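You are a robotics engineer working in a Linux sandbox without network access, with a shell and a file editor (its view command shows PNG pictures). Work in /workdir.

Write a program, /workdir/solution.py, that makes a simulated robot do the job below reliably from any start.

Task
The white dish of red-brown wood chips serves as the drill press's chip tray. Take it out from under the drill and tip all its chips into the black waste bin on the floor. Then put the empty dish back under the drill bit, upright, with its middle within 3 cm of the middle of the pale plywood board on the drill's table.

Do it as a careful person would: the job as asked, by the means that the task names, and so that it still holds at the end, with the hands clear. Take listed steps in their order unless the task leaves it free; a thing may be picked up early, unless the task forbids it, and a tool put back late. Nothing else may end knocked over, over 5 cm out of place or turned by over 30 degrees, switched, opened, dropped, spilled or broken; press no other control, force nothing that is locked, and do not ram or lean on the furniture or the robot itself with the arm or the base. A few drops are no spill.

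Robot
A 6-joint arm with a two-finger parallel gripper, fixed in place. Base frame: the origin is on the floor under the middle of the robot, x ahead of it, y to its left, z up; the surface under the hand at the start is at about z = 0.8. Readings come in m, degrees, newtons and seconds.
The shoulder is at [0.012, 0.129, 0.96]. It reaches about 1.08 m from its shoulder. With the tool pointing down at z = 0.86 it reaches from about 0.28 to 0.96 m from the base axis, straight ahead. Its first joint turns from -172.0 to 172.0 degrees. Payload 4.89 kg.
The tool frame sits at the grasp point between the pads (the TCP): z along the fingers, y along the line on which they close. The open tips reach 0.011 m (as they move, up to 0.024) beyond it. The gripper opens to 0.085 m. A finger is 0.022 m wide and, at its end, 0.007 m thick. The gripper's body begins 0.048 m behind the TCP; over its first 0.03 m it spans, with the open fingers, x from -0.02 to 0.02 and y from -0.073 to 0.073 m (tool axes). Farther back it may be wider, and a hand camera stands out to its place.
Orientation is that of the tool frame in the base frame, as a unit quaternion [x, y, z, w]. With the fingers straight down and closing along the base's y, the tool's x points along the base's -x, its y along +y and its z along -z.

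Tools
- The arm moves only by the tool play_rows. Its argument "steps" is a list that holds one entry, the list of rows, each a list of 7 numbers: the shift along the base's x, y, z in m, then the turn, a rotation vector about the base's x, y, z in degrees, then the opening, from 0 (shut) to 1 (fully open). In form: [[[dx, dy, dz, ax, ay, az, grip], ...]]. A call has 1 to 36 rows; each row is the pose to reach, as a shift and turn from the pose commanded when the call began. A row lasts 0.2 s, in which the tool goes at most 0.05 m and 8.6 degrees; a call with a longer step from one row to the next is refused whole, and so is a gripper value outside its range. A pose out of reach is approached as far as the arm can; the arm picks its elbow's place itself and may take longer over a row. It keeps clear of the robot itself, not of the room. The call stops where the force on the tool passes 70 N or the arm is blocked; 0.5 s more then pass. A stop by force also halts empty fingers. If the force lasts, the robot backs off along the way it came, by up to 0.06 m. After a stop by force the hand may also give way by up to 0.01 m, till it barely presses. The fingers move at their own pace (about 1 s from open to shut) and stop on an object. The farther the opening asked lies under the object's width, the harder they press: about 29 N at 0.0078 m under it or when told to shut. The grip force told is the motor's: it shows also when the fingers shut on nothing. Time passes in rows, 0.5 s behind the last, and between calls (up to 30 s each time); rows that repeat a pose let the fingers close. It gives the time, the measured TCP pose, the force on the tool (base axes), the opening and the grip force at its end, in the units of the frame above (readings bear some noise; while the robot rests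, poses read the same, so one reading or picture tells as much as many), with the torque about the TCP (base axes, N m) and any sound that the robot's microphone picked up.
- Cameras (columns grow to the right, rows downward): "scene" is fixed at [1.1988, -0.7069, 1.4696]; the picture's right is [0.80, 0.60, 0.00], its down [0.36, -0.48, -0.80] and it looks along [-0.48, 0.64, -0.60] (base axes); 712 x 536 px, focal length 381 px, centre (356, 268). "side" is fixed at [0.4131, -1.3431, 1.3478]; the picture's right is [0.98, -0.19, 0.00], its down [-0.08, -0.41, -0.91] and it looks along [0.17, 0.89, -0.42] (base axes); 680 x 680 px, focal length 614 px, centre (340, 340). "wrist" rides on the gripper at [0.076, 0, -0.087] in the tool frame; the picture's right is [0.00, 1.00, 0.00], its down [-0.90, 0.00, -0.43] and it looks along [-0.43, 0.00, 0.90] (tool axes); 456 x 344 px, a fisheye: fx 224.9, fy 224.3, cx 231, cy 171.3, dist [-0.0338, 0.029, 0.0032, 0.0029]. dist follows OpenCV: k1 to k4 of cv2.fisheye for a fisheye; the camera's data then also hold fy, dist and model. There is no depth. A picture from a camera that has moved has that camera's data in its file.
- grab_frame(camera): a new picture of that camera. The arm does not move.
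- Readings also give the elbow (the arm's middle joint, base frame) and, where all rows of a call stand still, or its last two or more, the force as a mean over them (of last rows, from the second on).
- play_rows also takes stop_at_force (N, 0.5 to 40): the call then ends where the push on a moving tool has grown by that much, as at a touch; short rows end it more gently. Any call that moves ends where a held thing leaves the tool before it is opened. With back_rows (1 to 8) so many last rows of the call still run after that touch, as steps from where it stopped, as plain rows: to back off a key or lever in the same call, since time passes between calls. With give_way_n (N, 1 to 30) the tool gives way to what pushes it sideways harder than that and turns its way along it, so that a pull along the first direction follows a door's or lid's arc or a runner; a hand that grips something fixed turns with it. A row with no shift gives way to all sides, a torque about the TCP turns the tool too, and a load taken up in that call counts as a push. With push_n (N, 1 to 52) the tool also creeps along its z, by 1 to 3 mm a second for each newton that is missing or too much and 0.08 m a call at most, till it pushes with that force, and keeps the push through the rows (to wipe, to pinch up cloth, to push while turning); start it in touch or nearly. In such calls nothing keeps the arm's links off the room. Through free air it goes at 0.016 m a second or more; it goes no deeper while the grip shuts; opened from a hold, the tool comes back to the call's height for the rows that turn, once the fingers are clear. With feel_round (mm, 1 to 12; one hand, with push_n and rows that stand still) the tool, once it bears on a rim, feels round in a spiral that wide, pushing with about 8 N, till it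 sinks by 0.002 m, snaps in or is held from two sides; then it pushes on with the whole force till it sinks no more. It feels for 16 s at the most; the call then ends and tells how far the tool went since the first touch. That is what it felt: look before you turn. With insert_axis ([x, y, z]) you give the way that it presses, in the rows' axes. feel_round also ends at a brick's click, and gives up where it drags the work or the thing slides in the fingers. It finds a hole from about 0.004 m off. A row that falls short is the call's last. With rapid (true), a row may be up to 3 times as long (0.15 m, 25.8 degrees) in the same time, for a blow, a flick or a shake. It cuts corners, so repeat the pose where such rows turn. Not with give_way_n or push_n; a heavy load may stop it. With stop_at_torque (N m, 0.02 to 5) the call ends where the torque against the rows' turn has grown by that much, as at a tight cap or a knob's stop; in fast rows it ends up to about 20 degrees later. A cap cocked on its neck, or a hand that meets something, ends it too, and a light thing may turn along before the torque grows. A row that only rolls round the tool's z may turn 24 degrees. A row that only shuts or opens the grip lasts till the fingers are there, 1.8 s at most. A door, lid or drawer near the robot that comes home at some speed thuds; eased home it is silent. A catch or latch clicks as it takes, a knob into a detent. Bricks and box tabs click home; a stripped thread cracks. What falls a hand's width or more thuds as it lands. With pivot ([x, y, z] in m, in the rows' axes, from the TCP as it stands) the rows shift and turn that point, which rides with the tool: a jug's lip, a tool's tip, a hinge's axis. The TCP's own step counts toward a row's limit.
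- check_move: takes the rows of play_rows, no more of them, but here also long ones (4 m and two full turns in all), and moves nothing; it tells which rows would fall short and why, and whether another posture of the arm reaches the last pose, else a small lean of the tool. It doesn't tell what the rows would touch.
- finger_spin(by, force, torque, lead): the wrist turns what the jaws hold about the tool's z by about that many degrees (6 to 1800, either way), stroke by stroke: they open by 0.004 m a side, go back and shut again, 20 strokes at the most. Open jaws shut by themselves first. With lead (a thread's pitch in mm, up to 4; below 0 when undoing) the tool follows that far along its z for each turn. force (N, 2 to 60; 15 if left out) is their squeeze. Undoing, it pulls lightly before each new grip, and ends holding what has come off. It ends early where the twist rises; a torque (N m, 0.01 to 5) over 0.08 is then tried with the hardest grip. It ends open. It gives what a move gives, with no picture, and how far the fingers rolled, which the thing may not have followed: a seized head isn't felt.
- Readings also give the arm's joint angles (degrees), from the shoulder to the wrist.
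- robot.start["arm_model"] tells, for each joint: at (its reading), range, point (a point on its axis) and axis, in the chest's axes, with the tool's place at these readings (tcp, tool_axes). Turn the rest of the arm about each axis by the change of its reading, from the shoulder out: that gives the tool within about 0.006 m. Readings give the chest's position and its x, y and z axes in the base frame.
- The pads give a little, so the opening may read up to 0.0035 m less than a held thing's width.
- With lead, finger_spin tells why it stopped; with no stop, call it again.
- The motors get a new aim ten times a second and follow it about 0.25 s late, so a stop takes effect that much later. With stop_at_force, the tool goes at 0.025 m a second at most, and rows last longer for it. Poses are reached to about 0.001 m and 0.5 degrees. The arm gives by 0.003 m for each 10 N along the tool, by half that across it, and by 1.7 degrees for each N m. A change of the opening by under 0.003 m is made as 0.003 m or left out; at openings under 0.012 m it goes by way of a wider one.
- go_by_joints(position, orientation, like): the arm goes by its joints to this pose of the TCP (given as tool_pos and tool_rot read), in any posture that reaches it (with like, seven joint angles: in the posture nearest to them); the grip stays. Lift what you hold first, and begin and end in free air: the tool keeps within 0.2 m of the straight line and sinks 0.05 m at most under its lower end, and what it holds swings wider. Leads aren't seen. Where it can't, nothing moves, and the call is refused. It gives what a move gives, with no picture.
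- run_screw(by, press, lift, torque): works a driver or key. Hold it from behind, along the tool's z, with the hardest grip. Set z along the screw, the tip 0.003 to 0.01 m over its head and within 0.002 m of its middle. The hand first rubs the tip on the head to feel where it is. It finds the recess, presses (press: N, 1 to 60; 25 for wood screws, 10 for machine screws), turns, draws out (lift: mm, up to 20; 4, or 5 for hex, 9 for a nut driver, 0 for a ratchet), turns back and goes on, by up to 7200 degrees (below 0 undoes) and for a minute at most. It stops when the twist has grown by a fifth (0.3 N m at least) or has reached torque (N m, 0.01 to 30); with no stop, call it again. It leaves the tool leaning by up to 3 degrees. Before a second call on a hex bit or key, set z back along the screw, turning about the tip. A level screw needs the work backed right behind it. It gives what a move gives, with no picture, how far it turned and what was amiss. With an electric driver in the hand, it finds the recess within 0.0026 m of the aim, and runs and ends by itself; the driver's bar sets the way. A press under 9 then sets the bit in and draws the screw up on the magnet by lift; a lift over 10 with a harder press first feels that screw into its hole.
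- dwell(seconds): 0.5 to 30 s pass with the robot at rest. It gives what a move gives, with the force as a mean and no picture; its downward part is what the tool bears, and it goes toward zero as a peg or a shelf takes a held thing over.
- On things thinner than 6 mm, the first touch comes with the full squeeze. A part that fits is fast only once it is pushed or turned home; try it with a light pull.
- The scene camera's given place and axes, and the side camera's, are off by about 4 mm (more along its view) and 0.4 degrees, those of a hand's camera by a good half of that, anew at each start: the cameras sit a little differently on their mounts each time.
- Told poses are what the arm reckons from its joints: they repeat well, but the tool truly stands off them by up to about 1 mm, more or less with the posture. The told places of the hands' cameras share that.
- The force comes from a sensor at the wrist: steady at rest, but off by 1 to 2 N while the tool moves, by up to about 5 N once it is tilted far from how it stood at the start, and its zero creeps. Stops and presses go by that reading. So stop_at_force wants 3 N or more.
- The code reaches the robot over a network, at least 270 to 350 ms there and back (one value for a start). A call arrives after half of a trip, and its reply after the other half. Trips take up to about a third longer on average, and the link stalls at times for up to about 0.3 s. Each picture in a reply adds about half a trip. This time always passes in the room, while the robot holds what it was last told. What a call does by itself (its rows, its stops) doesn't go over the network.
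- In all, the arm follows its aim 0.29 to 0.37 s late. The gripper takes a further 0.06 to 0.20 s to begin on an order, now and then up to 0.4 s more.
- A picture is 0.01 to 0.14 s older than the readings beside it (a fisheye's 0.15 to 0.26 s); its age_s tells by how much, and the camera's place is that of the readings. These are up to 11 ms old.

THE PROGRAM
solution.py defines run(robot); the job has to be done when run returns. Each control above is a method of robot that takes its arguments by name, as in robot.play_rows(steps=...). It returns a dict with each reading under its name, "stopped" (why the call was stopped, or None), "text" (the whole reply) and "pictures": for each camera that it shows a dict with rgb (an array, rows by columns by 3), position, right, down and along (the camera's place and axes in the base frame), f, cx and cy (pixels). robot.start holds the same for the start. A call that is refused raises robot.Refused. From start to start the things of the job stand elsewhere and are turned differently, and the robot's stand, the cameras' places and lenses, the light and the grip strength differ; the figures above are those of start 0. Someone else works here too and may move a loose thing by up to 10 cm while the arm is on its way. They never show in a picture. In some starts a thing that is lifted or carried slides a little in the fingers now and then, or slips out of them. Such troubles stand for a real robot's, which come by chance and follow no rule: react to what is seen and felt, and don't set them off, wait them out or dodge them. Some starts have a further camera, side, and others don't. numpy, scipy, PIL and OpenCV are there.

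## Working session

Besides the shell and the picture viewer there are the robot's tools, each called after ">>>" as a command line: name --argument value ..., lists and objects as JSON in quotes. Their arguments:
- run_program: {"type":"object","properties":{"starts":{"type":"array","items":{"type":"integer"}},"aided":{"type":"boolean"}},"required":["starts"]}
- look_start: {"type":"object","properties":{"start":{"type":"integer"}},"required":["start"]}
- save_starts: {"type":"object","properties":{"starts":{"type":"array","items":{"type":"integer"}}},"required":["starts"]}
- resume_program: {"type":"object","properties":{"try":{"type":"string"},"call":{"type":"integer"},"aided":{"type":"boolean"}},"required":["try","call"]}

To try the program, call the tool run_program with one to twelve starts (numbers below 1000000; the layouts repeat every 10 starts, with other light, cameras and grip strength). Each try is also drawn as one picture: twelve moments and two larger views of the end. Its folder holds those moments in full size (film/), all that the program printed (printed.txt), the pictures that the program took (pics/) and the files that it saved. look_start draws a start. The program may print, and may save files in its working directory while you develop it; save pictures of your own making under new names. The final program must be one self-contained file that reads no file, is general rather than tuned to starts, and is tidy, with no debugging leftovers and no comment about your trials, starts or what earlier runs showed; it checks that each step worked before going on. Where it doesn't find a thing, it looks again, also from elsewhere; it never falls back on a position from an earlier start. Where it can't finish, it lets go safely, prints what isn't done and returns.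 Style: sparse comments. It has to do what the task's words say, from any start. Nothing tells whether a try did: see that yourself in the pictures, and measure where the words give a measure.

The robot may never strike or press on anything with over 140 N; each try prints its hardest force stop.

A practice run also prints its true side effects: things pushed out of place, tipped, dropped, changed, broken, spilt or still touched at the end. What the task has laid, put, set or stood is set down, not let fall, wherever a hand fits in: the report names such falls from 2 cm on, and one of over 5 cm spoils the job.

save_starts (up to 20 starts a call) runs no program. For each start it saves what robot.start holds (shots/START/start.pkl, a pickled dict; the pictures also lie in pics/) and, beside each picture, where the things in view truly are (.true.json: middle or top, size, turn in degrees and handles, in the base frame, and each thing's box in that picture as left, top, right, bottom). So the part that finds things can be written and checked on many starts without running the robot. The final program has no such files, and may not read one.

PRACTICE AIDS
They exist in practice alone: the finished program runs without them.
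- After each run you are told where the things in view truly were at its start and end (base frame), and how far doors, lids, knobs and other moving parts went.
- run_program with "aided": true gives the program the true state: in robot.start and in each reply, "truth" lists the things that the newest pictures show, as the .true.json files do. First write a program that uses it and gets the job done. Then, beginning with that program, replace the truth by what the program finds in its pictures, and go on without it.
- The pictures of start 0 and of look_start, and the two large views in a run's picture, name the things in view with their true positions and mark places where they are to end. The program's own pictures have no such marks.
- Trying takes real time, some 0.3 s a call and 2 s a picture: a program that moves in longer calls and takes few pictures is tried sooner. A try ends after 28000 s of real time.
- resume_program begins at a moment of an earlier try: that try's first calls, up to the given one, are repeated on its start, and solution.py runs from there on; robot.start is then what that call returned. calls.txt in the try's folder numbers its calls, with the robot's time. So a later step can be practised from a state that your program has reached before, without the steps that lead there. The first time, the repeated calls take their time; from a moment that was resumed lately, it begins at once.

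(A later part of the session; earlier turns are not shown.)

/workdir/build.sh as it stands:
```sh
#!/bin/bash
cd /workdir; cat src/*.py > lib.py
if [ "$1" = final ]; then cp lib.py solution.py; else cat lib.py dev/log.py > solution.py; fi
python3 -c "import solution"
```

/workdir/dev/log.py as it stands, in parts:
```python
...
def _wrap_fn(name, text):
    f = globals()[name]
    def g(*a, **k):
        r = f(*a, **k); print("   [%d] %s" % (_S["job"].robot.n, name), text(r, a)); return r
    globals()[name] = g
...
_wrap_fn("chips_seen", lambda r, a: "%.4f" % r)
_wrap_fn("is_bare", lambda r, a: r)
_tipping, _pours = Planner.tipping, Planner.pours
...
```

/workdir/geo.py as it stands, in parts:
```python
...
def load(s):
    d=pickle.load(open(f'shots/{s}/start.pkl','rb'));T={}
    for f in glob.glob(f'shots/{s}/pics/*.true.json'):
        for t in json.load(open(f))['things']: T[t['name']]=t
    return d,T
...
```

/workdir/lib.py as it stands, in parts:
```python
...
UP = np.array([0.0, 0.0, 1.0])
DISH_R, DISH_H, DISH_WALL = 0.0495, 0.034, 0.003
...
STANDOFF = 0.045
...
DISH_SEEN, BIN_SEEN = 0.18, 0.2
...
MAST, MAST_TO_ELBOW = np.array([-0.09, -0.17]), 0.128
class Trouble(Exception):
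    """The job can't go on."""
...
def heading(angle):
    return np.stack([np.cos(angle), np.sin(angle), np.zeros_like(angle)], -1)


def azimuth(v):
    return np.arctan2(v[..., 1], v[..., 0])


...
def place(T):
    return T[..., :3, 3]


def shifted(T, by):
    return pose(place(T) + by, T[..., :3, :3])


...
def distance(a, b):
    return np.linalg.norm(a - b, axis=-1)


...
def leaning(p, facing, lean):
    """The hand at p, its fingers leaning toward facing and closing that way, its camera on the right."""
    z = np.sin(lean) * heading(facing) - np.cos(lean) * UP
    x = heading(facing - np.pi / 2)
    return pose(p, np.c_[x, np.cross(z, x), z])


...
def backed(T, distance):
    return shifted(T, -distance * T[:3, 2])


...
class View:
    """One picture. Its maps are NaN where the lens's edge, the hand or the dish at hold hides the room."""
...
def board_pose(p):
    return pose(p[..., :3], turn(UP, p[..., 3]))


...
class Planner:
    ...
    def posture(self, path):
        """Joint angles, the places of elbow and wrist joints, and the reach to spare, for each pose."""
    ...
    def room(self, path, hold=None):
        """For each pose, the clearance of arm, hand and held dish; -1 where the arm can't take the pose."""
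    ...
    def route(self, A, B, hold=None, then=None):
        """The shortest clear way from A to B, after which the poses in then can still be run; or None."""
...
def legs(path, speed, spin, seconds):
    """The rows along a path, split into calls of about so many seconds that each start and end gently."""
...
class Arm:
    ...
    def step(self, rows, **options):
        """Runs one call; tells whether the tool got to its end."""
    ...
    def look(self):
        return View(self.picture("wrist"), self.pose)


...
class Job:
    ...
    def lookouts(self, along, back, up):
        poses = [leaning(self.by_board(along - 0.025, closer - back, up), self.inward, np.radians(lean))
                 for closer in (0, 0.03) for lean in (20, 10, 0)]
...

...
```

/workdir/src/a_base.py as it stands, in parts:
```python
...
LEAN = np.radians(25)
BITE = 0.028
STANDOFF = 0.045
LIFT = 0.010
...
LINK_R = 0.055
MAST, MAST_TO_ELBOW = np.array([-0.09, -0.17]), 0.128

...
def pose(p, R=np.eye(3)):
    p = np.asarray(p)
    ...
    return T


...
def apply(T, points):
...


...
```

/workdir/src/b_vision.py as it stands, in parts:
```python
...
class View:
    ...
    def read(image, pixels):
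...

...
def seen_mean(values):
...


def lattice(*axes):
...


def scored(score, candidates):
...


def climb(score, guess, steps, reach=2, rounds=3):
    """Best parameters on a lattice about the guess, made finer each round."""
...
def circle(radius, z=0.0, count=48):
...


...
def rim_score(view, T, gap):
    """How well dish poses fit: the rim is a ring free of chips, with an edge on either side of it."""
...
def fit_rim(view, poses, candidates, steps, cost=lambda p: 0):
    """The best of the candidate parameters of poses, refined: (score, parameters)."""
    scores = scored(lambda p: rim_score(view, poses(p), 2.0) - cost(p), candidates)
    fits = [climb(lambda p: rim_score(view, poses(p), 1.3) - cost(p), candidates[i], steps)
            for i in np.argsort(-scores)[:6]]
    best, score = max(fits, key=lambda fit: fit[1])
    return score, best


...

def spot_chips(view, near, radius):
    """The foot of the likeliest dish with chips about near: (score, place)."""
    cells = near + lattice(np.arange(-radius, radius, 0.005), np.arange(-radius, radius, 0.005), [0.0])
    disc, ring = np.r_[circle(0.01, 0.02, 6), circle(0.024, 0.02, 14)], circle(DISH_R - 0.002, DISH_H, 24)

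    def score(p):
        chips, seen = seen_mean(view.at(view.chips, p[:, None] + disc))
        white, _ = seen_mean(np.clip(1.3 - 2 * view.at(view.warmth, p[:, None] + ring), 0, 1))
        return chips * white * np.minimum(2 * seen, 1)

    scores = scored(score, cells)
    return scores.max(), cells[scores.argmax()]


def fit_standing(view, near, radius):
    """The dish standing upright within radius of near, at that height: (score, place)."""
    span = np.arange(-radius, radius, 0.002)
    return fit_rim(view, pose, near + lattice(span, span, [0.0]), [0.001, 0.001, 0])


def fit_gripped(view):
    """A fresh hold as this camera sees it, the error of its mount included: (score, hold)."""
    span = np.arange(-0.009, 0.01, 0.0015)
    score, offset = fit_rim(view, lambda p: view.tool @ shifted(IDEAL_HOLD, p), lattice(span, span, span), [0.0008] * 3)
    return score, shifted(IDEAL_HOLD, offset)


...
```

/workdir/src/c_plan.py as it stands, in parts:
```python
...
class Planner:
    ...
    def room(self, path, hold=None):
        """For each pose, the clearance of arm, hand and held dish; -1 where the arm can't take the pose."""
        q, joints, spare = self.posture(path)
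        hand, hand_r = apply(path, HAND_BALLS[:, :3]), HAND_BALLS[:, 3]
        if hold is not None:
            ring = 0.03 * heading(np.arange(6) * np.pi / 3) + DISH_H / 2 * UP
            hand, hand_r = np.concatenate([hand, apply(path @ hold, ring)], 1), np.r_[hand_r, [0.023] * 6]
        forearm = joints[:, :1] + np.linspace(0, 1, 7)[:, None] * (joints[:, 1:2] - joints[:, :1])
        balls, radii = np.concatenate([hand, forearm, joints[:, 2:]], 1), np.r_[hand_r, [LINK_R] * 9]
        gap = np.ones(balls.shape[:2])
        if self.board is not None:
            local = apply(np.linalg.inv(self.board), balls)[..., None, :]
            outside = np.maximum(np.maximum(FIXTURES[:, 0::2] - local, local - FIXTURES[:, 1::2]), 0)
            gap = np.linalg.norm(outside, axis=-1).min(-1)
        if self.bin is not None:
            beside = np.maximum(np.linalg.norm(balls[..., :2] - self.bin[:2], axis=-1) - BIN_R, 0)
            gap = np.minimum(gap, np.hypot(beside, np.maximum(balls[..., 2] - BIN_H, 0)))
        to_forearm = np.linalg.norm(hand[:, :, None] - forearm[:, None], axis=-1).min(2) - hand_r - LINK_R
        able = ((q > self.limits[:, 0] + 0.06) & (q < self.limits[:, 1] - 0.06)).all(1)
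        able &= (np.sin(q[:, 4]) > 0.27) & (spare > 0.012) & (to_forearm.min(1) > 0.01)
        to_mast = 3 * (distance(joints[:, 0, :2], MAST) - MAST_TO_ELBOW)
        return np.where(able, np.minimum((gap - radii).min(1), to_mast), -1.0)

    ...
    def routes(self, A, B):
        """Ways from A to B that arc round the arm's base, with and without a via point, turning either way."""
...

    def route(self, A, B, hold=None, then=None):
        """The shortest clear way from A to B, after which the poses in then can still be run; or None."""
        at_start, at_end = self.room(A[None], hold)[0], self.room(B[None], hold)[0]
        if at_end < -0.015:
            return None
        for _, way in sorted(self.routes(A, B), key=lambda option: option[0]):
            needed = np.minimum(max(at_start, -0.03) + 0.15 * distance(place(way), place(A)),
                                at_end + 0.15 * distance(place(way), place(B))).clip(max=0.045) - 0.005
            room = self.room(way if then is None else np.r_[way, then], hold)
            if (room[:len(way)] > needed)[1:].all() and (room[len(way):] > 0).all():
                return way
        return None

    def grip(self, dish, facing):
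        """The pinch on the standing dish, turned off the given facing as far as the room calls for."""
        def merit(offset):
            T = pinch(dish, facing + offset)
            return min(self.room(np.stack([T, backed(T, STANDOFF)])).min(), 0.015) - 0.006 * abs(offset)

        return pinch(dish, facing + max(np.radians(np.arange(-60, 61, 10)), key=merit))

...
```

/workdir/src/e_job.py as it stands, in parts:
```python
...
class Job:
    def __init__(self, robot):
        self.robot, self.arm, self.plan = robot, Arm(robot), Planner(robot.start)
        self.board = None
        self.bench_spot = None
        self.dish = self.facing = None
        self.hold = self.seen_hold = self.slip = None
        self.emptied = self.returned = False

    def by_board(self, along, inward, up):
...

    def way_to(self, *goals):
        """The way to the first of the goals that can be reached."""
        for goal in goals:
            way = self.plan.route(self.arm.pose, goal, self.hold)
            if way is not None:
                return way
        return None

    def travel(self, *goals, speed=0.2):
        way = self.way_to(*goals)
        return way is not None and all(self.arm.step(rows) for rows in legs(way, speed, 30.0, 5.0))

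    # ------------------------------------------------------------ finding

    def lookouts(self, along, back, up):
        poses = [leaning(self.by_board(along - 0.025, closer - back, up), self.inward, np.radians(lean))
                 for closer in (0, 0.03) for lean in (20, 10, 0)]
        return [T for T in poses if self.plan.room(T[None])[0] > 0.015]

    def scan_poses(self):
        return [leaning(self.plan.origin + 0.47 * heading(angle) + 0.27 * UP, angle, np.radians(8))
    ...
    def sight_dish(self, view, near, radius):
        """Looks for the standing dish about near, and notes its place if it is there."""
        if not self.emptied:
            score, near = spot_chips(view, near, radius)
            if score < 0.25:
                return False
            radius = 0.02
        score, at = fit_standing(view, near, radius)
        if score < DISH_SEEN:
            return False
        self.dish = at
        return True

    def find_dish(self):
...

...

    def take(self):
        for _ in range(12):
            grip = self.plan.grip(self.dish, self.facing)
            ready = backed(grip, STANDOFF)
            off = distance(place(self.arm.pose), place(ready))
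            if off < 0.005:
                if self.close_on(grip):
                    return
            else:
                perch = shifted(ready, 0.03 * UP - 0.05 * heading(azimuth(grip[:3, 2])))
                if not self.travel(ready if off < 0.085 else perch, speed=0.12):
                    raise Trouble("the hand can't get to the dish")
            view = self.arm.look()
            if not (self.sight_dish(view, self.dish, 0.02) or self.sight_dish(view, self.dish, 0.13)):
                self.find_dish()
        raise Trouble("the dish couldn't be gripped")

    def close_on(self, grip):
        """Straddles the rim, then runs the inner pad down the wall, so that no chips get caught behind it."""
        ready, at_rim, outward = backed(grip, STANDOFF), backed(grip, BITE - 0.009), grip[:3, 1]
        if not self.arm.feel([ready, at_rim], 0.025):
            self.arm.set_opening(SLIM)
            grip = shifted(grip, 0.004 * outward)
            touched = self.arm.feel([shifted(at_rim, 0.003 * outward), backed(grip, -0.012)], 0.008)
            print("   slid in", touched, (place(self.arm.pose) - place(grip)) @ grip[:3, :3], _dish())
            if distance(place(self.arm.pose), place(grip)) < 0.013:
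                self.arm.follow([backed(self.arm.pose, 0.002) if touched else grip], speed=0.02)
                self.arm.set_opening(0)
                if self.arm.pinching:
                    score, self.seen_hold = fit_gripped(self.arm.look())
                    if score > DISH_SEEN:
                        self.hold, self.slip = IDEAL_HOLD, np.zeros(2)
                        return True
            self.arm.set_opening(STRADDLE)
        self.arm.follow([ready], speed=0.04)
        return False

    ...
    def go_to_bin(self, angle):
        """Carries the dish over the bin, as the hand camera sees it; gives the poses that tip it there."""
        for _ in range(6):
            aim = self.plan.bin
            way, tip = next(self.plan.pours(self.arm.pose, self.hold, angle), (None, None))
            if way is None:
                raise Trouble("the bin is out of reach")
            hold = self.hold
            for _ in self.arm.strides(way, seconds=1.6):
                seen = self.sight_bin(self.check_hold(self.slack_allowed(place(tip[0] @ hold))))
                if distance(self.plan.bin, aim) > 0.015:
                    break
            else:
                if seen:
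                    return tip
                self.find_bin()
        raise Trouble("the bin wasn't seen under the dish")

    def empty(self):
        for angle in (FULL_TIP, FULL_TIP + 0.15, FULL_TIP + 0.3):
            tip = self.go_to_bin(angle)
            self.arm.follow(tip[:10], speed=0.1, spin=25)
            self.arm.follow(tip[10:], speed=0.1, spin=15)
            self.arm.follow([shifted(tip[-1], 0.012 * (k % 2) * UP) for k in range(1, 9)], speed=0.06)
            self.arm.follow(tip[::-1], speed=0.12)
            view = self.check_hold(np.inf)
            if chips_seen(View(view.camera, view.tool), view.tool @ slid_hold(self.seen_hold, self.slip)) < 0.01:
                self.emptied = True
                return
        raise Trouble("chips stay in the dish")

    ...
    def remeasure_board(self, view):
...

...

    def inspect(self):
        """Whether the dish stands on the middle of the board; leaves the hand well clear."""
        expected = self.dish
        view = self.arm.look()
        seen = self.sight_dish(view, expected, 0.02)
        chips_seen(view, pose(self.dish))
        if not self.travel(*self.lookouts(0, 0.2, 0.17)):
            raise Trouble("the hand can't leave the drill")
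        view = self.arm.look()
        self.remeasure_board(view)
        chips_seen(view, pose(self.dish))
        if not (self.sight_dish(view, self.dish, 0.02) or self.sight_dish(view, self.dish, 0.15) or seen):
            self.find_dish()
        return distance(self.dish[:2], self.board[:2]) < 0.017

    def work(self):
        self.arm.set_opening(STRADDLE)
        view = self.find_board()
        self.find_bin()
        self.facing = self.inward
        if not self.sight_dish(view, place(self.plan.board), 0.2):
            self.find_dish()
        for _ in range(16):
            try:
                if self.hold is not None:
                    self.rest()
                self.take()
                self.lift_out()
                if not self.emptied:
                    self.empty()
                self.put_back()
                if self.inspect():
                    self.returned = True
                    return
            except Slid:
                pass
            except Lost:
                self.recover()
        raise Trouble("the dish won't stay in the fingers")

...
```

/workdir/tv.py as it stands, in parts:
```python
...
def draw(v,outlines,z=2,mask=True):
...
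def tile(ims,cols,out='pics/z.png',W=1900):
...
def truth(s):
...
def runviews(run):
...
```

```bash
cd /workdir && cat > t9.py <<'E'
from tv import *
class R: pass
d,T=load(1);r=R();r.start=d;j=Job(r);k=j.plan;tb,tn,td=truth(1);k.board=board_pose(np.array([ 0.062,0.712,0.968,-0.0136]))
for g in j.lookouts(0,.27,.25):
    w=k.route(j.arm.pose,g)
    q,J,sp=k.posture(g[None])
    print(place(g),k.room(g[None]),np.degrees(q).round(),J[0].round(3).tolist(),w is not None)
    if w is not None:
        print((k.room(w)*1000).round());q,J,sp=k.posture(w);print(np.degrees(q).round()[::3]);print(J[::3,0]);print(place(w)[::3]);break
print(d['joint angles'],d['elbow'])
E
python3 t9.py; ls runs/008_start1 runs/008_start1/pics | head -30; grep -n "MAST\|mast" -r t*.py dev/*.py | head
```

```text
[0.0333 0.4424 1.218 ] [0.0179] [[  74.  -15.   95.   90.   87. -105.]] [[0.025, -0.101, 1.371], [0.128, 0.271, 1.44], [0.006, 0.305, 1.44], [0.033, 0.4, 1.456]] True
[-20. -10.  -0.  10.  18.  26.  33.  39.  44.  48.  50.  51.  51.  50.  48.  46.  43.  39.  35.  31.  27.  24.  21.  19.  18.]
[[  59.  -15.   79.   65.   90.   59.]
 [  61.  -13.   80.   66.   91.   40.]
 [  65.  -12.   81.   67.   92.   21.]
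 [  68.  -12.   82.   70.   94.    2.]
 [  70.  -12.   84.   74.   95.  -18.]
 [  72.  -12.   87.   78.   95.  -38.]
 [  74.  -13.   90.   83.   94.  -59.]
 [  75.  -14.   92.   87.   91.  -82.]
 [  74.  -15.   95.   90.   87. -105.]]
[[-0.0014 -0.0873  1.3714]
 [ 0.0074 -0.0821  1.3737]
 [ 0.0149 -0.0786  1.3753]
 [ 0.0204 -0.0777  1.376 ]
 [ 0.0239 -0.0802  1.3758]
 [ 0.0257 -0.0855  1.3749]
 [ 0.0261 -0.0923  1.3735]
 [ 0.0255 -0.0983  1.3721]
 [ 0.0246 -0.1006  1.3714]]
[[0.1266 0.3669 1.2968]
 [0.1169 0.3774 1.287 ]
 [0.1066 0.3877 1.2771]
 [0.0957 0.3976 1.2672]
 [0.0843 0.4073 1.2574]
 [0.0724 0.4166 1.2475]
 [0.0599 0.4256 1.2377]
 [0.0469 0.4342 1.2279]
 [0.0333 0.4424 1.218 ]]
[58.6, -14.5, 0.0, 79.3, 64.7, 90.0, 58.6] [-0.002, -0.0869, 1.371]
runs/008_start1:
calls.txt
film
film.png
pics
printed.txt
rec.pkl
solution.py

runs/008_start1/pics:
000_scene.json
000_scene.png
000_side.json
000_side.png
000_wrist.json
000_wrist.png
007_wrist.json
007_wrist.png
009_wrist.json
009_wrist.png
012_wrist.json
012_wrist.png
013_scene.json
013_scene.png
014_side.json
014_side.png
016_wrist.json
016_wrist.png
019_wrist.json
019_wrist.png
t8.py:4:    P=leaning(np.array([0.046,0.436,1.227]),np.pi/2-0.0136,np.radians(lean));q,j,_=k.posture(P[None]);print(np.degrees(q),j[0,0],distance(j[0,0,:2],MAST))
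t8.py:5:# triangulate the mast
```

View /workdir/runs/008_start1/film.png

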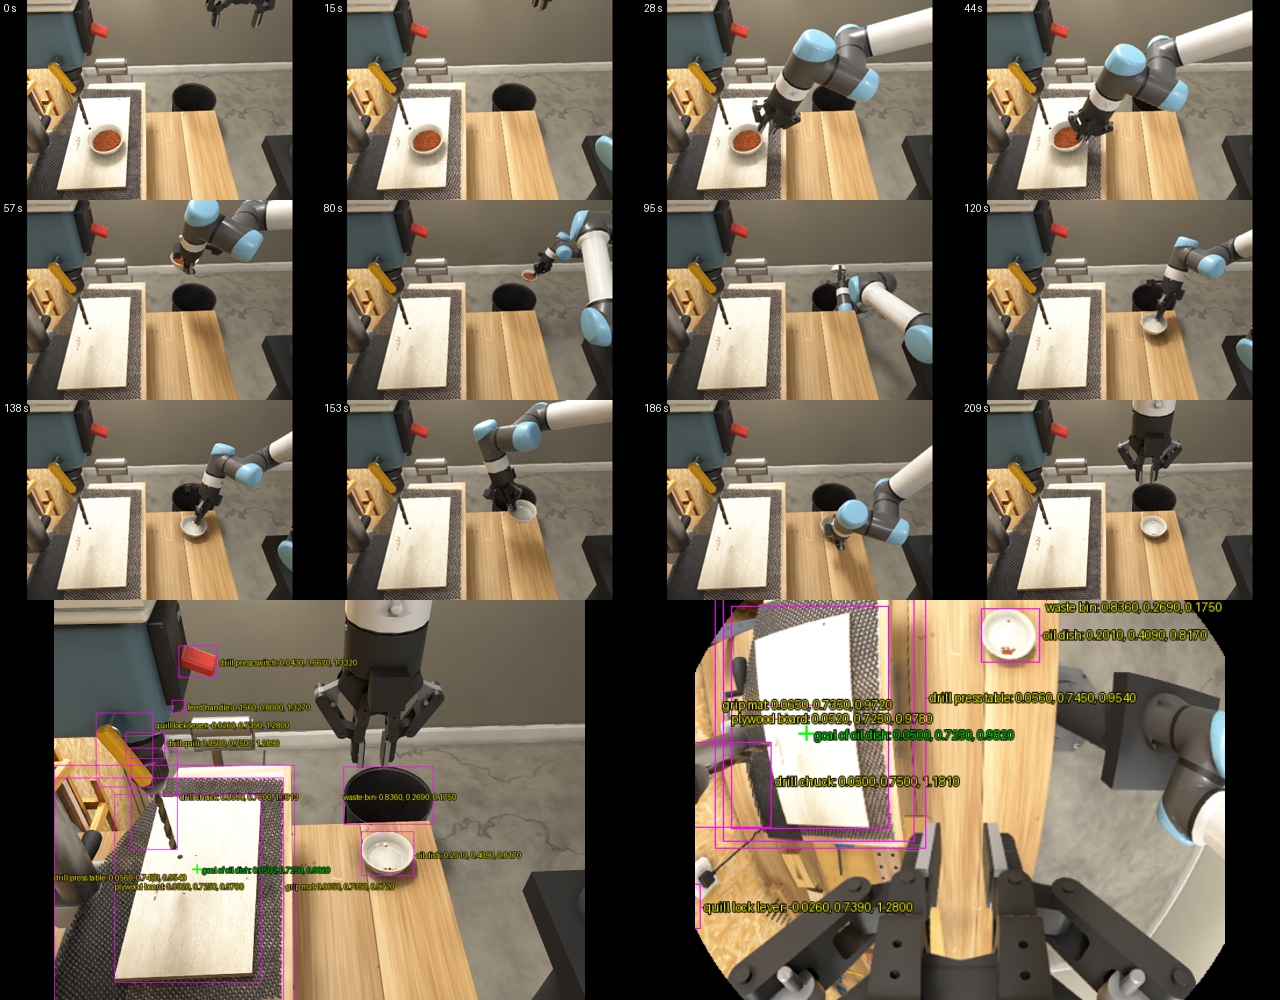

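```bash
cd /workdir && cat t8.py; python3 - <<'E'
from tv import *
ims=[]
for s in range(10):
    d,T=load(s);m=d['arm_model']
    print(s,d['chest position'],np.array(m['point']).round(3).tolist()[:4],[k for k in d['pictures']])
    v=View(d['pictures']['scene'])
    line=np.array([[*MAST,z] for z in np.linspace(.8,1.6,30)])
    ims.append(draw(v,[(line,(0,0,255))],1,False))
ims=[cv2.resize(i,(640,480)) for i in ims]
tile(ims,4)
E
```

```text
from tv import *
d,T=load(1);k=Planner(d);print(k.side, d['arm_model']['point'])
for lean in (12,13,20):
    P=leaning(np.array([0.046,0.436,1.227]),np.pi/2-0.0136,np.radians(lean));q,j,_=k.posture(P[None]);print(np.degrees(q),j[0,0],distance(j[0,0,:2],MAST))
# triangulate the mast
A=[];b=[]
rec=pickle.load(open('runs/006_start0/rec.pkl','rb'));fs=sorted(glob.glob('runs/006_start0/pics/*.png'))[3:]
assert len(rec)==len(fs)
V={r['n']:View(cam(f),r['tool']) for r,f in zip(rec,fs) if r['camera']=='wrist'}
sc,H0=fit_gripped(V[16]);ims=[];p=np.zeros(3)
for n in (16,19,23,25,27,44):
    v=V[n];sc,p=fit_slip(v,H0,p);H=slid_hold(H0,p)
    ims.append(draw(v,[(apply(v.tool@H,circle(DISH_R,DISH_H-.001,64)),(255,0,0)),(apply(v.tool@H,circle(DISH_R-DISH_WALL,DISH_H,64)),(255,0,0)),(apply(v.tool@H0,circle(DISH_R,DISH_H-.001,64)),(0,200,0))],5,False)[600:1400,450:1300])
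tile(ims,3)
0 [-0.0, -0.0, 0.9601] [[0.06, 0.0, 0.0], [0.012, 0.13, 0.0], [0.012, 0.13, 0.0], [-0.068, -0.04, 0.403]] ['scene', 'wrist', 'side']
1 [0.0, 0.0001, 0.96] [[0.06, 0.0, 0.0], [-0.058, 0.072, 0.0], [-0.058, 0.072, 0.0], [-0.002, -0.087, 0.411]] ['scene', 'wrist', 'side']
2 [-0.0002, -0.0, 0.9601] [[0.06, 0.0, 0.0], [0.038, 0.136, 0.0], [0.038, 0.136, 0.0], [-0.015, -0.005, 0.418]] ['scene', 'wrist', 'side']
3 [-0.0, 0.0, 0.9601] [[0.06, 0.0, 0.0], [0.133, 0.117, 0.0], [0.133, 0.117, 0.0], [0.03, 0.027, 0.423]] ['scene', 'wrist', 'side']
4 [-0.0, -0.0001, 0.9601] [[0.06, 0.0, 0.0], [0.07, 0.138, 0.0], [0.07, 0.138, 0.0], [0.056, 0.007, 0.425]] ['scene', 'wrist', 'side']
5 [-0.0001, -0.0, 0.9601] [[0.06, 0.0, 0.0], [0.009, 0.128, 0.0], [0.009, 0.128, 0.0], [0.062, 0.008, 0.425]] ['scene', 'wrist', 'side']
6 [0.0001, -0.0, 0.9599] [[0.06, 0.0, 0.0], [0.152, 0.103, 0.0], [0.152, 0.103, 0.0], [-0.046, 0.103, 0.398]] ['scene', 'wrist', 'side']
7 [0.0, -0.0002, 0.9601] [[0.06, 0.0, 0.0], [-0.051, 0.082, 0.0], [-0.051, 0.082, 0.0], [0.024, -0.037, 0.422]] ['scene', 'wrist', 'side']
8 [0.0, -0.0, 0.96] [[0.06, 0.0, 0.0], [-0.045, 0.09, 0.0], [-0.045, 0.09, 0.0], [0.051, 0.001, 0.425]] ['scene', 'wrist', 'side']
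9 [0.0001, -0.0, 0.9599] [[0.06, 0.0, 0.0], [0.148, 0.106, 0.0], [0.148, 0.106, 0.0], [0.029, 0.034, 0.423]] ['scene', 'wrist', 'side']
```

View /workdir/pics/z.png

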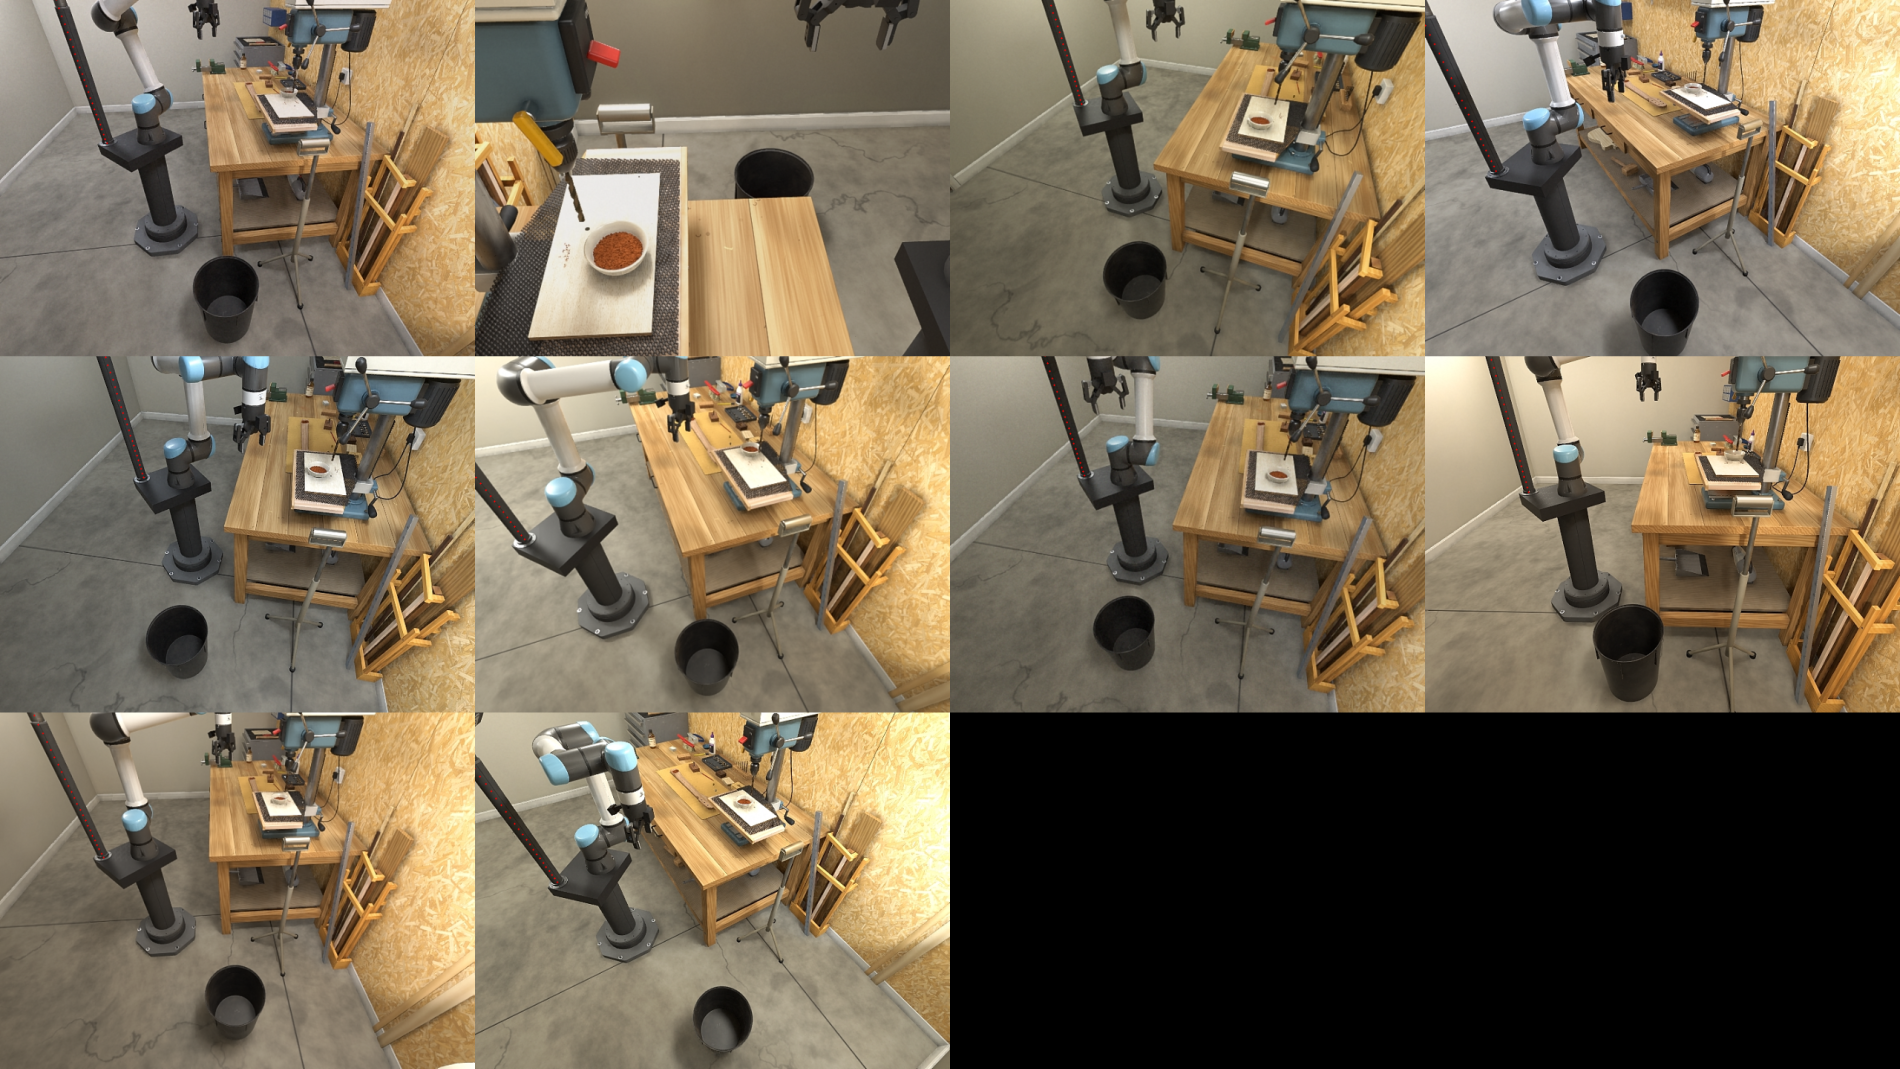

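```bash
cd /workdir && cat > t9.py <<'E'
from tv import *
d,T=load(1);k=Planner(d);print(k.side)
def show(P):
    q,j,_=k.posture(P[None]);left=heading(q[0,0]+np.pi/2);e=j[0,0]
    print(np.degrees(q).round(1),[round(float(distance((e+s*left)[:2],MAST)),3) for s in (0,.05,.1,.131,.16,.19)], 'out/left of mast', ((np.r_[MAST,0]-e)@heading(q[0,0])).round(3),((np.r_[MAST,0]-e)@left).round(3))
for lean in (12,13,20):
    show(leaning(np.array([0.046,0.436,1.227]),np.pi/2-0.0136,np.radians(lean)))
class R: pass
r=R();r.start=d;j=Job(r);k=j.plan;k.board=board_pose(np.array([ 0.062,0.712,0.968,-0.0136]))
w=k.route(j.arm.pose,j.lookouts(0,.27,.25)[0])
for P in w[-6:]: show(P)
print()
rec=pickle.load(open('runs/008_start1/rec.pkl','rb'))
for x in rec: 
    if x['n'] in (5,7,9,55,67,69,71,73,75,77,79,91): print(x['n'],end=' ');show(x['tool'])
E
python3 t9.py; grep -h "robot's body" runs/*/printed.txt | cut -c1-250
```

```text
[0.     0.138  0.138  0.007  0.007  0.134  0.1341]
[[  71.9  -16.5   95.3   90.2   86.4 -107. ]] [0.12, 0.094, 0.089, 0.1, 0.117, 0.139] out/left of mast -0.088 0.083
[[  71.7  -17.1   96.    91.4   86.1 -107.1]] [0.117, 0.09, 0.086, 0.097, 0.114, 0.137] out/left of mast -0.084 0.082
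[[  70.2  -21.2  101.6   99.3   83.6 -108. ]] [0.095, 0.063, 0.062, 0.079, 0.101, 0.127] out/left of mast -0.057 0.076
[[ 74.2 -13.7  90.6  84.1  93.1 -66.7]] [0.138, 0.112, 0.105, 0.112, 0.125, 0.144] out/left of mast -0.104 0.091
[[ 74.4 -13.9  91.5  85.5  92.3 -74.1]] [0.137, 0.11, 0.102, 0.109, 0.123, 0.141] out/left of mast -0.102 0.092
[[ 74.5 -14.2  92.4  86.8  91.3 -81.6]] [0.136, 0.108, 0.1, 0.107, 0.121, 0.14] out/left of mast -0.1 0.092
[[ 74.5 -14.4  93.2  88.   90.1 -89.2]] [0.135, 0.107, 0.099, 0.106, 0.12, 0.139] out/left of mast -0.099 0.092
[[ 74.5 -14.5  93.9  88.9  88.8 -96.9]] [0.134, 0.106, 0.098, 0.105, 0.119, 0.138] out/left of mast -0.098 0.092
[[  74.4  -14.5   94.5   89.7   87.5 -104.6]] [0.134, 0.106, 0.098, 0.105, 0.119, 0.139] out/left of mast -0.098 0.092

5 [[  27.3   -9.2   87.9   86.5   87.9 -107.5]] [0.169, 0.2, 0.237, 0.263, 0.288, 0.314] out/left of mast -0.143 -0.089
7 [[  67.2   -9.    87.6   85.8   87.6 -107.5]] [0.162, 0.149, 0.152, 0.162, 0.176, 0.194] out/left of mast -0.148 0.065
9 [[  76.9   -7.8  103.1  115.2   85.7 -102. ]] [0.174, 0.151, 0.142, 0.145, 0.154, 0.168] out/left of mast -0.142 0.101
55 [[ 29.5   4.7 134.7 127.4  63.7 153.9]] [0.262, 0.281, 0.308, 0.327, 0.347, 0.368] out/left of mast -0.249 -0.081
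67 [[ 31.7   0.9 132.7 124.   66.9 157.1]] [0.235, 0.255, 0.283, 0.303, 0.323, 0.345] out/left of mast -0.224 -0.073
69 [[ 42.    7.  116.1 102.3  75.8 122.9]] [0.279, 0.289, 0.307, 0.322, 0.338, 0.356] out/left of mast -0.277 -0.033
71 [[ 53.9  11.6 103.9  90.8  88.7  93.1]] [0.312, 0.313, 0.323, 0.333, 0.344, 0.358] out/left of mast -0.311 0.014
73 [[ 64.9  11.8  99.   89.  101.6  63.2]] [0.31, 0.305, 0.308, 0.314, 0.322, 0.333] out/left of mast -0.305 0.057
75 [[ 74.    7.4 101.9  98.1 112.3  28. ]] [0.275, 0.263, 0.26, 0.263, 0.269, 0.278] out/left of mast -0.259 0.09
77 [[ 78.4   0.5 109.  115.4 114.1 -14.4]] [0.227, 0.208, 0.201, 0.202, 0.208, 0.217] out/left of mast -0.2 0.106
79 [[ 72.4   8.3 137.7 155.6 114.2 -21.7]] [0.282, 0.271, 0.269, 0.273, 0.279, 0.289] out/left of mast -0.269 0.084
91 [[ 72.2   3.8 135.6 148.1 113.7 -21.3]] [0.251, 0.239, 0.237, 0.241, 0.248, 0.259] out/left of mast -0.236 0.084
out of reach, approached as far as the arm can: row 11 (row 11: the arm would meet the robot's body; short by 0.004 m and 7.0 degrees)
   [3]  [-0.6, -0.3, -0.1] 0.0213 ["out of reach, approached as far as the arm can: row 15 (row 15: the arm would meet the robot's body; short by 0.007 m and 8.0 degrees)"]
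   [4]  [-0.2, 0.2, 0.2] 0.0213 ["out of reach, approached as far as the arm can: row 4 (row 4: the arm would meet the robot's body; short by 0.006 m and 7.0 degrees)"]
   [3]  [-0.4, -0.4, 0.1] 0.0213 ["out of reach, approached as far as the arm can: row 15 (row 15: the arm would meet the robot's body; short by 0.007 m and 8.0 degrees)"]
```

```bash
cd /workdir && python3 - <<'E'
import re
def sub(f,a,b,n=1):
    s=open(f).read();assert s.count(a)>=1,(f,a);open(f,'w').write(s.replace(a,b) if n==0 else s.replace(a,b,n))
sub('src/a_base.py','BITE = 0.028\nSTANDOFF = 0.045','BITE = 0.031\nSTANDOFF = 0.048')
sub('src/a_base.py','MAST_TO_ELBOW = np.array([-0.09, -0.17]), 0.128','MAST_TO_ELBOW = np.array([-0.09, -0.17]), 0.102')
sub('src/c_plan.py','''        to_mast = 3 * (distance(joints[:, 0, :2], MAST) - MAST_TO_ELBOW)
''','''        elbow = joints[:, :1] + np.linspace(0, self.side[1], 5)[:, None] * heading(q[:, :1] + np.pi / 2)
        to_mast = 3 * (distance(elbow[..., :2], MAST).min(1) - MAST_TO_ELBOW)
''')
s=open('src/c_plan.py').read()
a=s.index('    def route(self');b=s.index('    def grip(self')
s=s[:a]+'''    def route(self, A, B, hold=None, then=None, margins=(0.04, 0.025, 0.012)):
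        """The shortest way from A to B with the widest margin, after which the poses in then can be run; or None."""
        at_start, at_end = self.room(A[None], hold)[0], self.room(B[None], hold)[0]
        if at_end < -0.015:
            return None
        ways = [way for _, way in sorted(self.routes(A, B), key=lambda option: option[0])]
        for margin, way in itertools.product(margins, ways):
            needed = np.minimum(max(at_start, -0.03) + 0.15 * distance(place(way), place(A)),
                                at_end + 0.15 * distance(place(way), place(B))) - 0.005
            room = self.room(way if then is None else np.r_[way, then], hold)
            if (room[:len(way)] > needed.clip(max=margin))[1:].all() and (room[len(way):] > 0).all():
                return way
        return None

'''+s[b:]
open('src/c_plan.py','w').write(s)
sub('src/b_vision.py','''def spot_chips(''','''def strays_seen(view, T):
    """At how many points of the dish's floor, 2 mm apart, a single chip shows."""
    floor = np.concatenate([circle(r, 0.005, int(3000 * r)) for r in np.arange(0.002, 0.04, 0.002)])
    warmth = view.at(view.warmth, apply(T, floor))
    return np.count_nonzero(warmth > seen_mean(warmth)[0] + 0.3)


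def spot_chips(''')
E
./build.sh; cat > t9.py <<'E'
from tv import *
for run,ns in (('008_start0',(48,50,52,54,74,76)),):
    R={r['n']:r for r in runviews(run)}
    for n in ns:
        v=R[n]['view'];t=np.array(R[n]['truth']['oil dish']['centre'])+[0,0,-.017+.0027]
        sc,at=fit_standing(v,t,0.005)
        others=[round(fit_standing(v,t+dd*heading(a),0.005)[0],2) for dd in (.03,.06,.09) for a in np.arange(0,6.2,1.05)]
        print(n,round(sc,2),(at-t).round(4),strays_seen(v,pose(at)),np.array(others))
for run,ns in (('008_start0',(35,37,39,41,43,60,63,65,67,69)),('008_start1',(49,51,53,55,64,67,88,91))):
    R={r['n']:r for r in runviews(run)}
    print([ (n,strays_seen(R[n]['view'],R[n]['tool']@fit_gripped(R[n]['view'])[1])) for n in ns])
E
python3 t9.py; python3 t7.py
```

```text
48 0.52 [-0.001   0.0002  0.    ] 19 [0.22 0.16 0.11 0.14 0.17 0.22 0.31 0.33 0.1  0.06 0.18 0.13 0.36 0.49 0.07 0.   0.2  0.11]
50 0.59 [-0.0008  0.001   0.    ] 0 [0.18 0.22 0.19 0.45 0.41 0.17 0.3  0.52 0.12 0.18 0.2  0.08 0.47 0.57 0.17 0.28 0.43 0.07]
52 0.69 [-0.001   0.0007  0.    ] 0 [0.19 0.22 0.13 0.23 0.41 0.28 0.29 0.4  0.13 0.12 0.22 0.12 0.38 0.65 0.1  0.11 0.37 0.1 ]
54 0.55 [-0.001   0.0002  0.    ] 25 [0.22 0.17 0.09 0.16 0.2  0.23 0.31 0.36 0.1  0.09 0.23 0.13 0.28 0.55 0.06 0.   0.28 0.11]
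74 0.53 [-0.0005 -0.0003  0.    ] 47 [0.21 0.19 0.14 0.15 0.18 0.24 0.33 0.31 0.09 0.06 0.21 0.17 0.34 0.47 0.08 0.   0.22 0.12]
76 0.68 [0.     0.0005 0.    ] 7 [0.17 0.25 0.2  0.45 0.44 0.28 0.34 0.48 0.14 0.24 0.24 0.15 0.48 0.58 0.15 0.23 0.43 0.08]
[(35, np.int64(0)), (37, np.int64(0)), (39, np.int64(15)), (41, np.int64(6)), (43, np.int64(0)), (60, np.int64(11)), (63, np.int64(9)), (65, np.int64(11)), (67, np.int64(13)), (69, np.int64(10))]
[(49, np.int64(0)), (51, np.int64(0)), (53, np.int64(10)), (55, np.int64(70)), (64, np.int64(79)), (67, np.int64(30)), (88, np.int64(93)), (91, np.int64(50))]
0 [-0.     0.     0.001] [0.09] [-0.119  0.041] 0 0.14 0 0.11 [1, 1, 1, 1, 1] 0.0 pour 0.7 0.66 0.3 back 0.7 -132.0
     [(0, 0.47), (40, 0.45), (60, 0.44), (80, 0.43), (100, 0.44), (120, 0.44), (140, 0.45), (160, 0.46), (180, 0.47), (200, 0.48), (220, 0.49), (240, 0.5), (260, 0.5), (280, 0.5), (300, 0.5), (320, 0.49), (340, 0.48)]
1 [ 0.001 -0.     0.   ] [0.044] [-0.029 -0.028] 0 0.15 0 0.11 [1, 1, 1, 1, 1] 0.0 pour 1.01 0.54 0.1 back 1.01 179.0
     [(0, 0.76), (40, 0.74), (60, 0.73), (80, 0.72), (100, 0.72), (120, 0.73), (140, 0.74), (160, 0.75), (180, 0.77), (200, 0.78), (220, 0.8), (240, 0.8), (260, 0.8), (280, 0.8), (300, 0.8), (320, 0.79), (340, 0.78)]
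2 [-0.  0.  0.] [0.238] [ 0.076 -0.017] 0 0.17 0 0.11 [1, 1, 1, 1, 1] 0.0 pour 0.84 0.66 0.6 back 0.84 -89.0
     [(0, 0.45), (20, 0.44), (60, 0.48), (80, 0.48), (100, 0.49), (120, 0.5), (140, 0.52), (160, 0.53), (180, 0.55), (200, 0.56), (220, 0.56), (240, 0.57), (260, 0.56), (280, 0.55), (300, 0.53), (320, 0.52), (340, 0.5)]
3 [-0.  0.  0.] [0.386] [-0.073  0.009] 0 0.48 0 0.11 [1, 1, 1, 1, 1] 0.0 pour 1.01 0.54 0.1 back 1.01 38.0
     [(0, 0.76), (20, 0.75), (60, 0.74), (80, 0.74), (100, 0.75), (120, 0.76), (140, 0.78), (160, 0.79), (180, 0.8), (200, 0.81), (220, 0.82), (240, 0.82), (260, 0.82), (280, 0.81), (300, 0.79), (320, 0.78), (340, 0.77)]
4 [-0.001  0.     0.   ] [0.205] [ 0.022 -0.029] 0 0.25 0 0.11 [1, 1, 1, 1, 1] 0.0 pour 1.12 0.5 0.1 back 1.12 -150.0
     [(0, 0.81), (40, 0.64), (60, 0.64), (80, 0.64), (100, 0.65), (120, 0.65), (140, 0.67), (160, 0.68), (180, 0.69), (200, 0.7), (220, 0.78), (240, 0.78), (260, 0.78), (280, 0.81), (300, 0.8), (320, 0.79), (340, 0.83)]
5 [-0. -0.  0.] [0.182] [-0.096  0.031] 0 0.08 0 0.11 [1, 1, 1, 1, 1] 0.0 pour 0.78 0.62 0.2 back 0.78 -154.0
     [(0, 0.51), (20, 0.5), (60, 0.48), (80, 0.48), (100, 0.48), (120, 0.48), (140, 0.49), (160, 0.5), (180, 0.52), (200, 0.59), (220, 0.6), (240, 0.61), (260, 0.58), (280, 0.57), (300, 0.56), (320, 0.53), (340, 0.52)]
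6 [-0.     0.    -0.001] [0.495] [0.061 0.006] 0 0.46 0 0.11 [1, 1, 1, 1, 1] 0.0 pour 0.94 0.5 0.0 back 0.94 175.0
     [(0, 0.67), (20, 0.69), (60, 0.65), (80, 0.65), (100, 0.66), (120, 0.67), (140, 0.68), (160, 0.69), (180, 0.7), (200, 0.71), (220, 0.72), (240, 0.72), (260, 0.72), (280, 0.71), (300, 0.71), (320, 0.69), (340, 0.68)]
7 [ 0. -0.  0.] [0.22] [-0.089  0.038] 0 0.31 0 0.11 [1, 1, 1, 1, 1] -10.0 pour 0.74 0.62 0.3 back 0.74 133.0
     [(0, 0.53), (40, 0.51), (60, 0.5), (80, 0.5), (100, 0.5), (120, 0.51), (140, 0.52), (160, 0.53), (180, 0.54), (200, 0.55), (220, 0.56), (240, 0.55), (260, 0.55), (280, 0.54), (300, 0.53), (320, 0.55), (340, 0.54)]
8 [ 0. -0. -0.] [0.171] [-0.005 -0.002] 0 0.07 0 0.11 [1, 1, 1, 1, 1] 0.0 pour 1.14 0.54 0.1 back 1.14 56.0
     [(0, 0.89), (20, 0.88), (40, 0.86), (80, 0.85), (100, 0.85), (120, 0.86), (140, 0.87), (160, 0.88), (180, 0.89), (200, 0.91), (220, 0.93), (240, 0.93), (260, 0.94), (280, 0.93), (300, 0.93), (320, 0.92), (340, 0.9)]
9 [ 0.  0. -0.] [0.404] [-0.018 -0.005] 0 0.5 0 0.11 [1, 1, 1, 1, 1] 0.0 pour 1.04 0.58 0.9 back 1.04 15.0
     [(0, 0.78), (40, 0.76), (60, 0.76), (80, 0.77), (100, 0.78), (120, 0.79), (140, 0.8), (160, 0.82), (180, 0.83), (200, 0.84), (220, 0.84), (240, 0.84), (260, 0.84), (280, 0.83), (300, 0.82), (320, 0.81), (340, 0.79)]
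```

```bash
cd /workdir && python3 - <<'E'
def sub(f,a,b,n=1):
    s=open(f).read();assert s.count(a)>=1,(f,a);open(f,'w').write(s.replace(a,b) if n==0 else s.replace(a,b,n))
V='src/b_vision.py';J='src/e_job.py'
sub(V,'''    scores = scored(lambda p: rim_score(view, poses(p), 2.0) - cost(p), candidates)
    fits = [climb(lambda p: rim_score(view, poses(p), 1.3) - cost(p), candidates[i], steps)
            for i in np.argsort(-scores)[:6]]
''','''    scores = scored(lambda p: rim_score(view, poses(p), 1.7) - cost(p), candidates)
    fits = [climb(lambda p: rim_score(view, poses(p), 1.3) - cost(p), candidates[i], steps)
            for i in np.argsort(-scores)[:10]]
''')
sub(V,'''def fit_gripped(''','''def fit_empty(view, near, radius):
    """As fit_standing, for a dish that is white within."""
    dark = np.clip((np.nanpercentile(view.pale, 95) - view.pale - 0.7) / 0.3, 0, 1)
    opening = np.r_[circle(0.02, DISH_H, 8), circle(0.04, DISH_H, 24)]
    return fit_standing(view, near, radius, lambda p: 2 * seen_mean(view.at(dark, p[:, None] + opening))[0])


def fit_gripped(''')
sub(V,'def fit_standing(view, near, radius):','def fit_standing(view, near, radius, cost=lambda p: 0):')
sub(V,'lattice(span, span, [0.0]), [0.001, 0.001, 0])','lattice(span, span, [0.0]), [0.001, 0.001, 0], cost)')
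E
./build.sh; cat > t9.py <<'E'
from tv import *
import time
for run,ns in (('008_start0',(48,50,52,54,74,76)),):
    R={r['n']:r for r in runviews(run)}
    for n in ns:
        v=R[n]['view'];t=np.array(R[n]['truth']['oil dish']['centre'])+[0,0,-.017+.0027]
        t0=time.time();sc,at=fit_empty(v,t+[.03,.02,0],0.13);t0=time.time()-t0
        others=[round(fit_empty(v,t+dd*heading(a),0.005)[0],2) for dd in (.03,.06,.09) for a in np.arange(0,6.2,1.05)]
        print(n,round(t0,1),round(sc,2),(at-t).round(4),strays_seen(v,pose(at)),np.array(others))
E
python3 t9.py
```

```text
48 0.7 0.47 [-0.0005  0.0008  0.    ] 17 [-0.03 -0.4   0.1   0.14  0.12  0.22 -0.47 -0.79  0.04  0.06  0.13  0.13 -0.6  -1.18  0.07  0.   -0.04  0.11]
50 0.7 0.59 [-0.0007  0.001   0.    ] 0 [ 0.05 -0.15  0.19  0.44  0.41  0.17 -0.38 -0.68  0.11  0.18  0.2   0.08 -0.3  -0.85 -0.04  0.26  0.15  0.07]
52 0.7 0.69 [-0.001   0.0008  0.    ] 0 [-0.03 -0.18  0.11  0.22  0.4   0.28 -0.42 -0.71 -0.13  0.12  0.18  0.12 -0.5  -0.98 -0.48  0.11 -0.07  0.1 ]
54 0.7 0.47 [-0.0007  0.0005  0.    ] 23 [ 0.03 -0.37  0.13  0.16  0.12  0.22 -0.47 -0.72  0.04  0.09  0.15  0.13 -0.6  -1.21  0.06  0.    0.02  0.11]
74 0.8 0.33 [-0.002  0.     0.   ] 42 [-0.05 -0.4   0.11  0.14  0.12  0.24 -0.42 -0.86 -0.02  0.06  0.16  0.17 -0.6  -1.18  0.08  0.   -0.06  0.12]
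76 0.6 0.68 [0.     0.0005 0.    ] 7 [ 0.06 -0.1   0.2   0.43  0.39  0.27 -0.33 -0.7   0.12  0.24  0.24  0.15 -0.39 -0.91 -0.05  0.23  0.1   0.08]
```

```bash
cd /workdir && python3 - <<'E'
def sub(f,a,b,n=1):
    s=open(f).read();assert s.count(a)>=1,(f,a);open(f,'w').write(s.replace(a,b) if n==0 else s.replace(a,b,n))
def between(f,a,b,new):
    s=open(f).read();i=s.index(a);j=s.index(b,i);open(f,'w').write(s[:i]+new+s[j:])
V='src/b_vision.py';J='src/e_job.py'
sub(V,"view.pale - 0.7) / 0.3, 0, 1)\n","view.pale - 0.85) / 0.3, 0, 1) * (1 - view.chips)\n")
sub(J,"        self.emptied = self.returned = False\n","        self.pours = 0\n        self.emptied = self.returned = False\n")
between(J,"    def travel(self","    # ------------------------------------------------------------ finding",'''    def travel(self, *goals, speed=0.2):
        """Takes the free hand to the first of the goals that the arm can reach; tells whether there was one."""
        for goal in goals:
            way = self.way_to(goal)
            if way is not None and all(self.arm.step(rows) for rows in legs(way, speed, 30.0, 5.0)):
                return True
            if way is not None and self.arm.last["stopped"]:
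                raise Trouble("the arm was stopped on its way")
        return False

''')
between(J,"    def way_to(self","    def travel(self",'''    def way_to(self, goal):
        return self.plan.route(self.arm.pose, goal, self.hold)

''')
between(J,"        if not self.emptied:\n            score, near = spot_chips","        if score < DISH_SEEN:",'''        if self.pours:
            score, at = fit_empty(view, near, radius)
        else:
            score, at = spot_chips(view, near, radius)
            if score < 0.25:
                return False
            score, at = fit_standing(view, at, 0.02)
''')
between(J,"    def take(self","    def close_on(",'''    def take(self):
        """Comes up to the dish in stages, with a look after each, and grips it."""
        for stage in range(12):
            grip = self.plan.grip(self.dish, self.facing)
            ready = backed(grip, STANDOFF)
            off = distance(place(self.arm.pose), place(ready))
            if stage and off < 0.005:
                if self.close_on(grip):
                    return
            else:
                perch = shifted(ready, 0.03 * UP - 0.05 * heading(azimuth(grip[:3, 2])))
                if not self.travel(ready if off < 0.085 else perch, speed=0.12):
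                    raise Trouble("the hand can't get to the dish")
            view = self.arm.look()
            if not (self.sight_dish(view, self.dish, 0.13 if self.pours else 0.02) or self.sight_dish(view, self.dish, 0.13)):
                self.find_dish()
        raise Trouble("the dish couldn't be gripped")

''')
sub(J,"backed(grip, -0.012)], 0.008)","backed(grip, -0.009)], 0.008, force=5.0)")
sub(J,"place(grip)) < 0.013:","place(grip)) < 0.011:")
sub(J,"distance(self.plan.bin, aim) > 0.015","distance(self.plan.bin, aim) > 0.02")
sub(J,"                self.emptied = True\n                return\n","                self.pours, self.emptied = self.pours + 1, True\n                return\n")
between(J,"    def inspect(self","    def work(",'''    def inspect(self):
        """Whether the dish stands empty on the middle of the board; if so, the hand is left well clear."""
        view = self.arm.look()
        # Chips that were caught behind a pad show only once the fingers have opened.
        if self.sight_dish(view, self.dish, 0.02) and strays_seen(view, pose(self.dish)) > 1:
            self.emptied = False
            if self.pours < 4:
                return False
        if not self.travel(*self.lookouts(0, 0.2, 0.17)):
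            raise Trouble("the hand can't leave the drill")
        view = self.arm.look()
        self.remeasure_board(view)
        if not self.sight_dish(view, self.dish, 0.15):
            self.find_dish()
        return distance(self.dish[:2], self.board[:2]) < 0.017

''')
sub('dev/log.py','_wrap_fn("is_bare"','_wrap_fn("strays_seen", lambda r, a: r)\n_wrap_fn("is_bare"')
E
./build.sh
```

```text
(no output)
```

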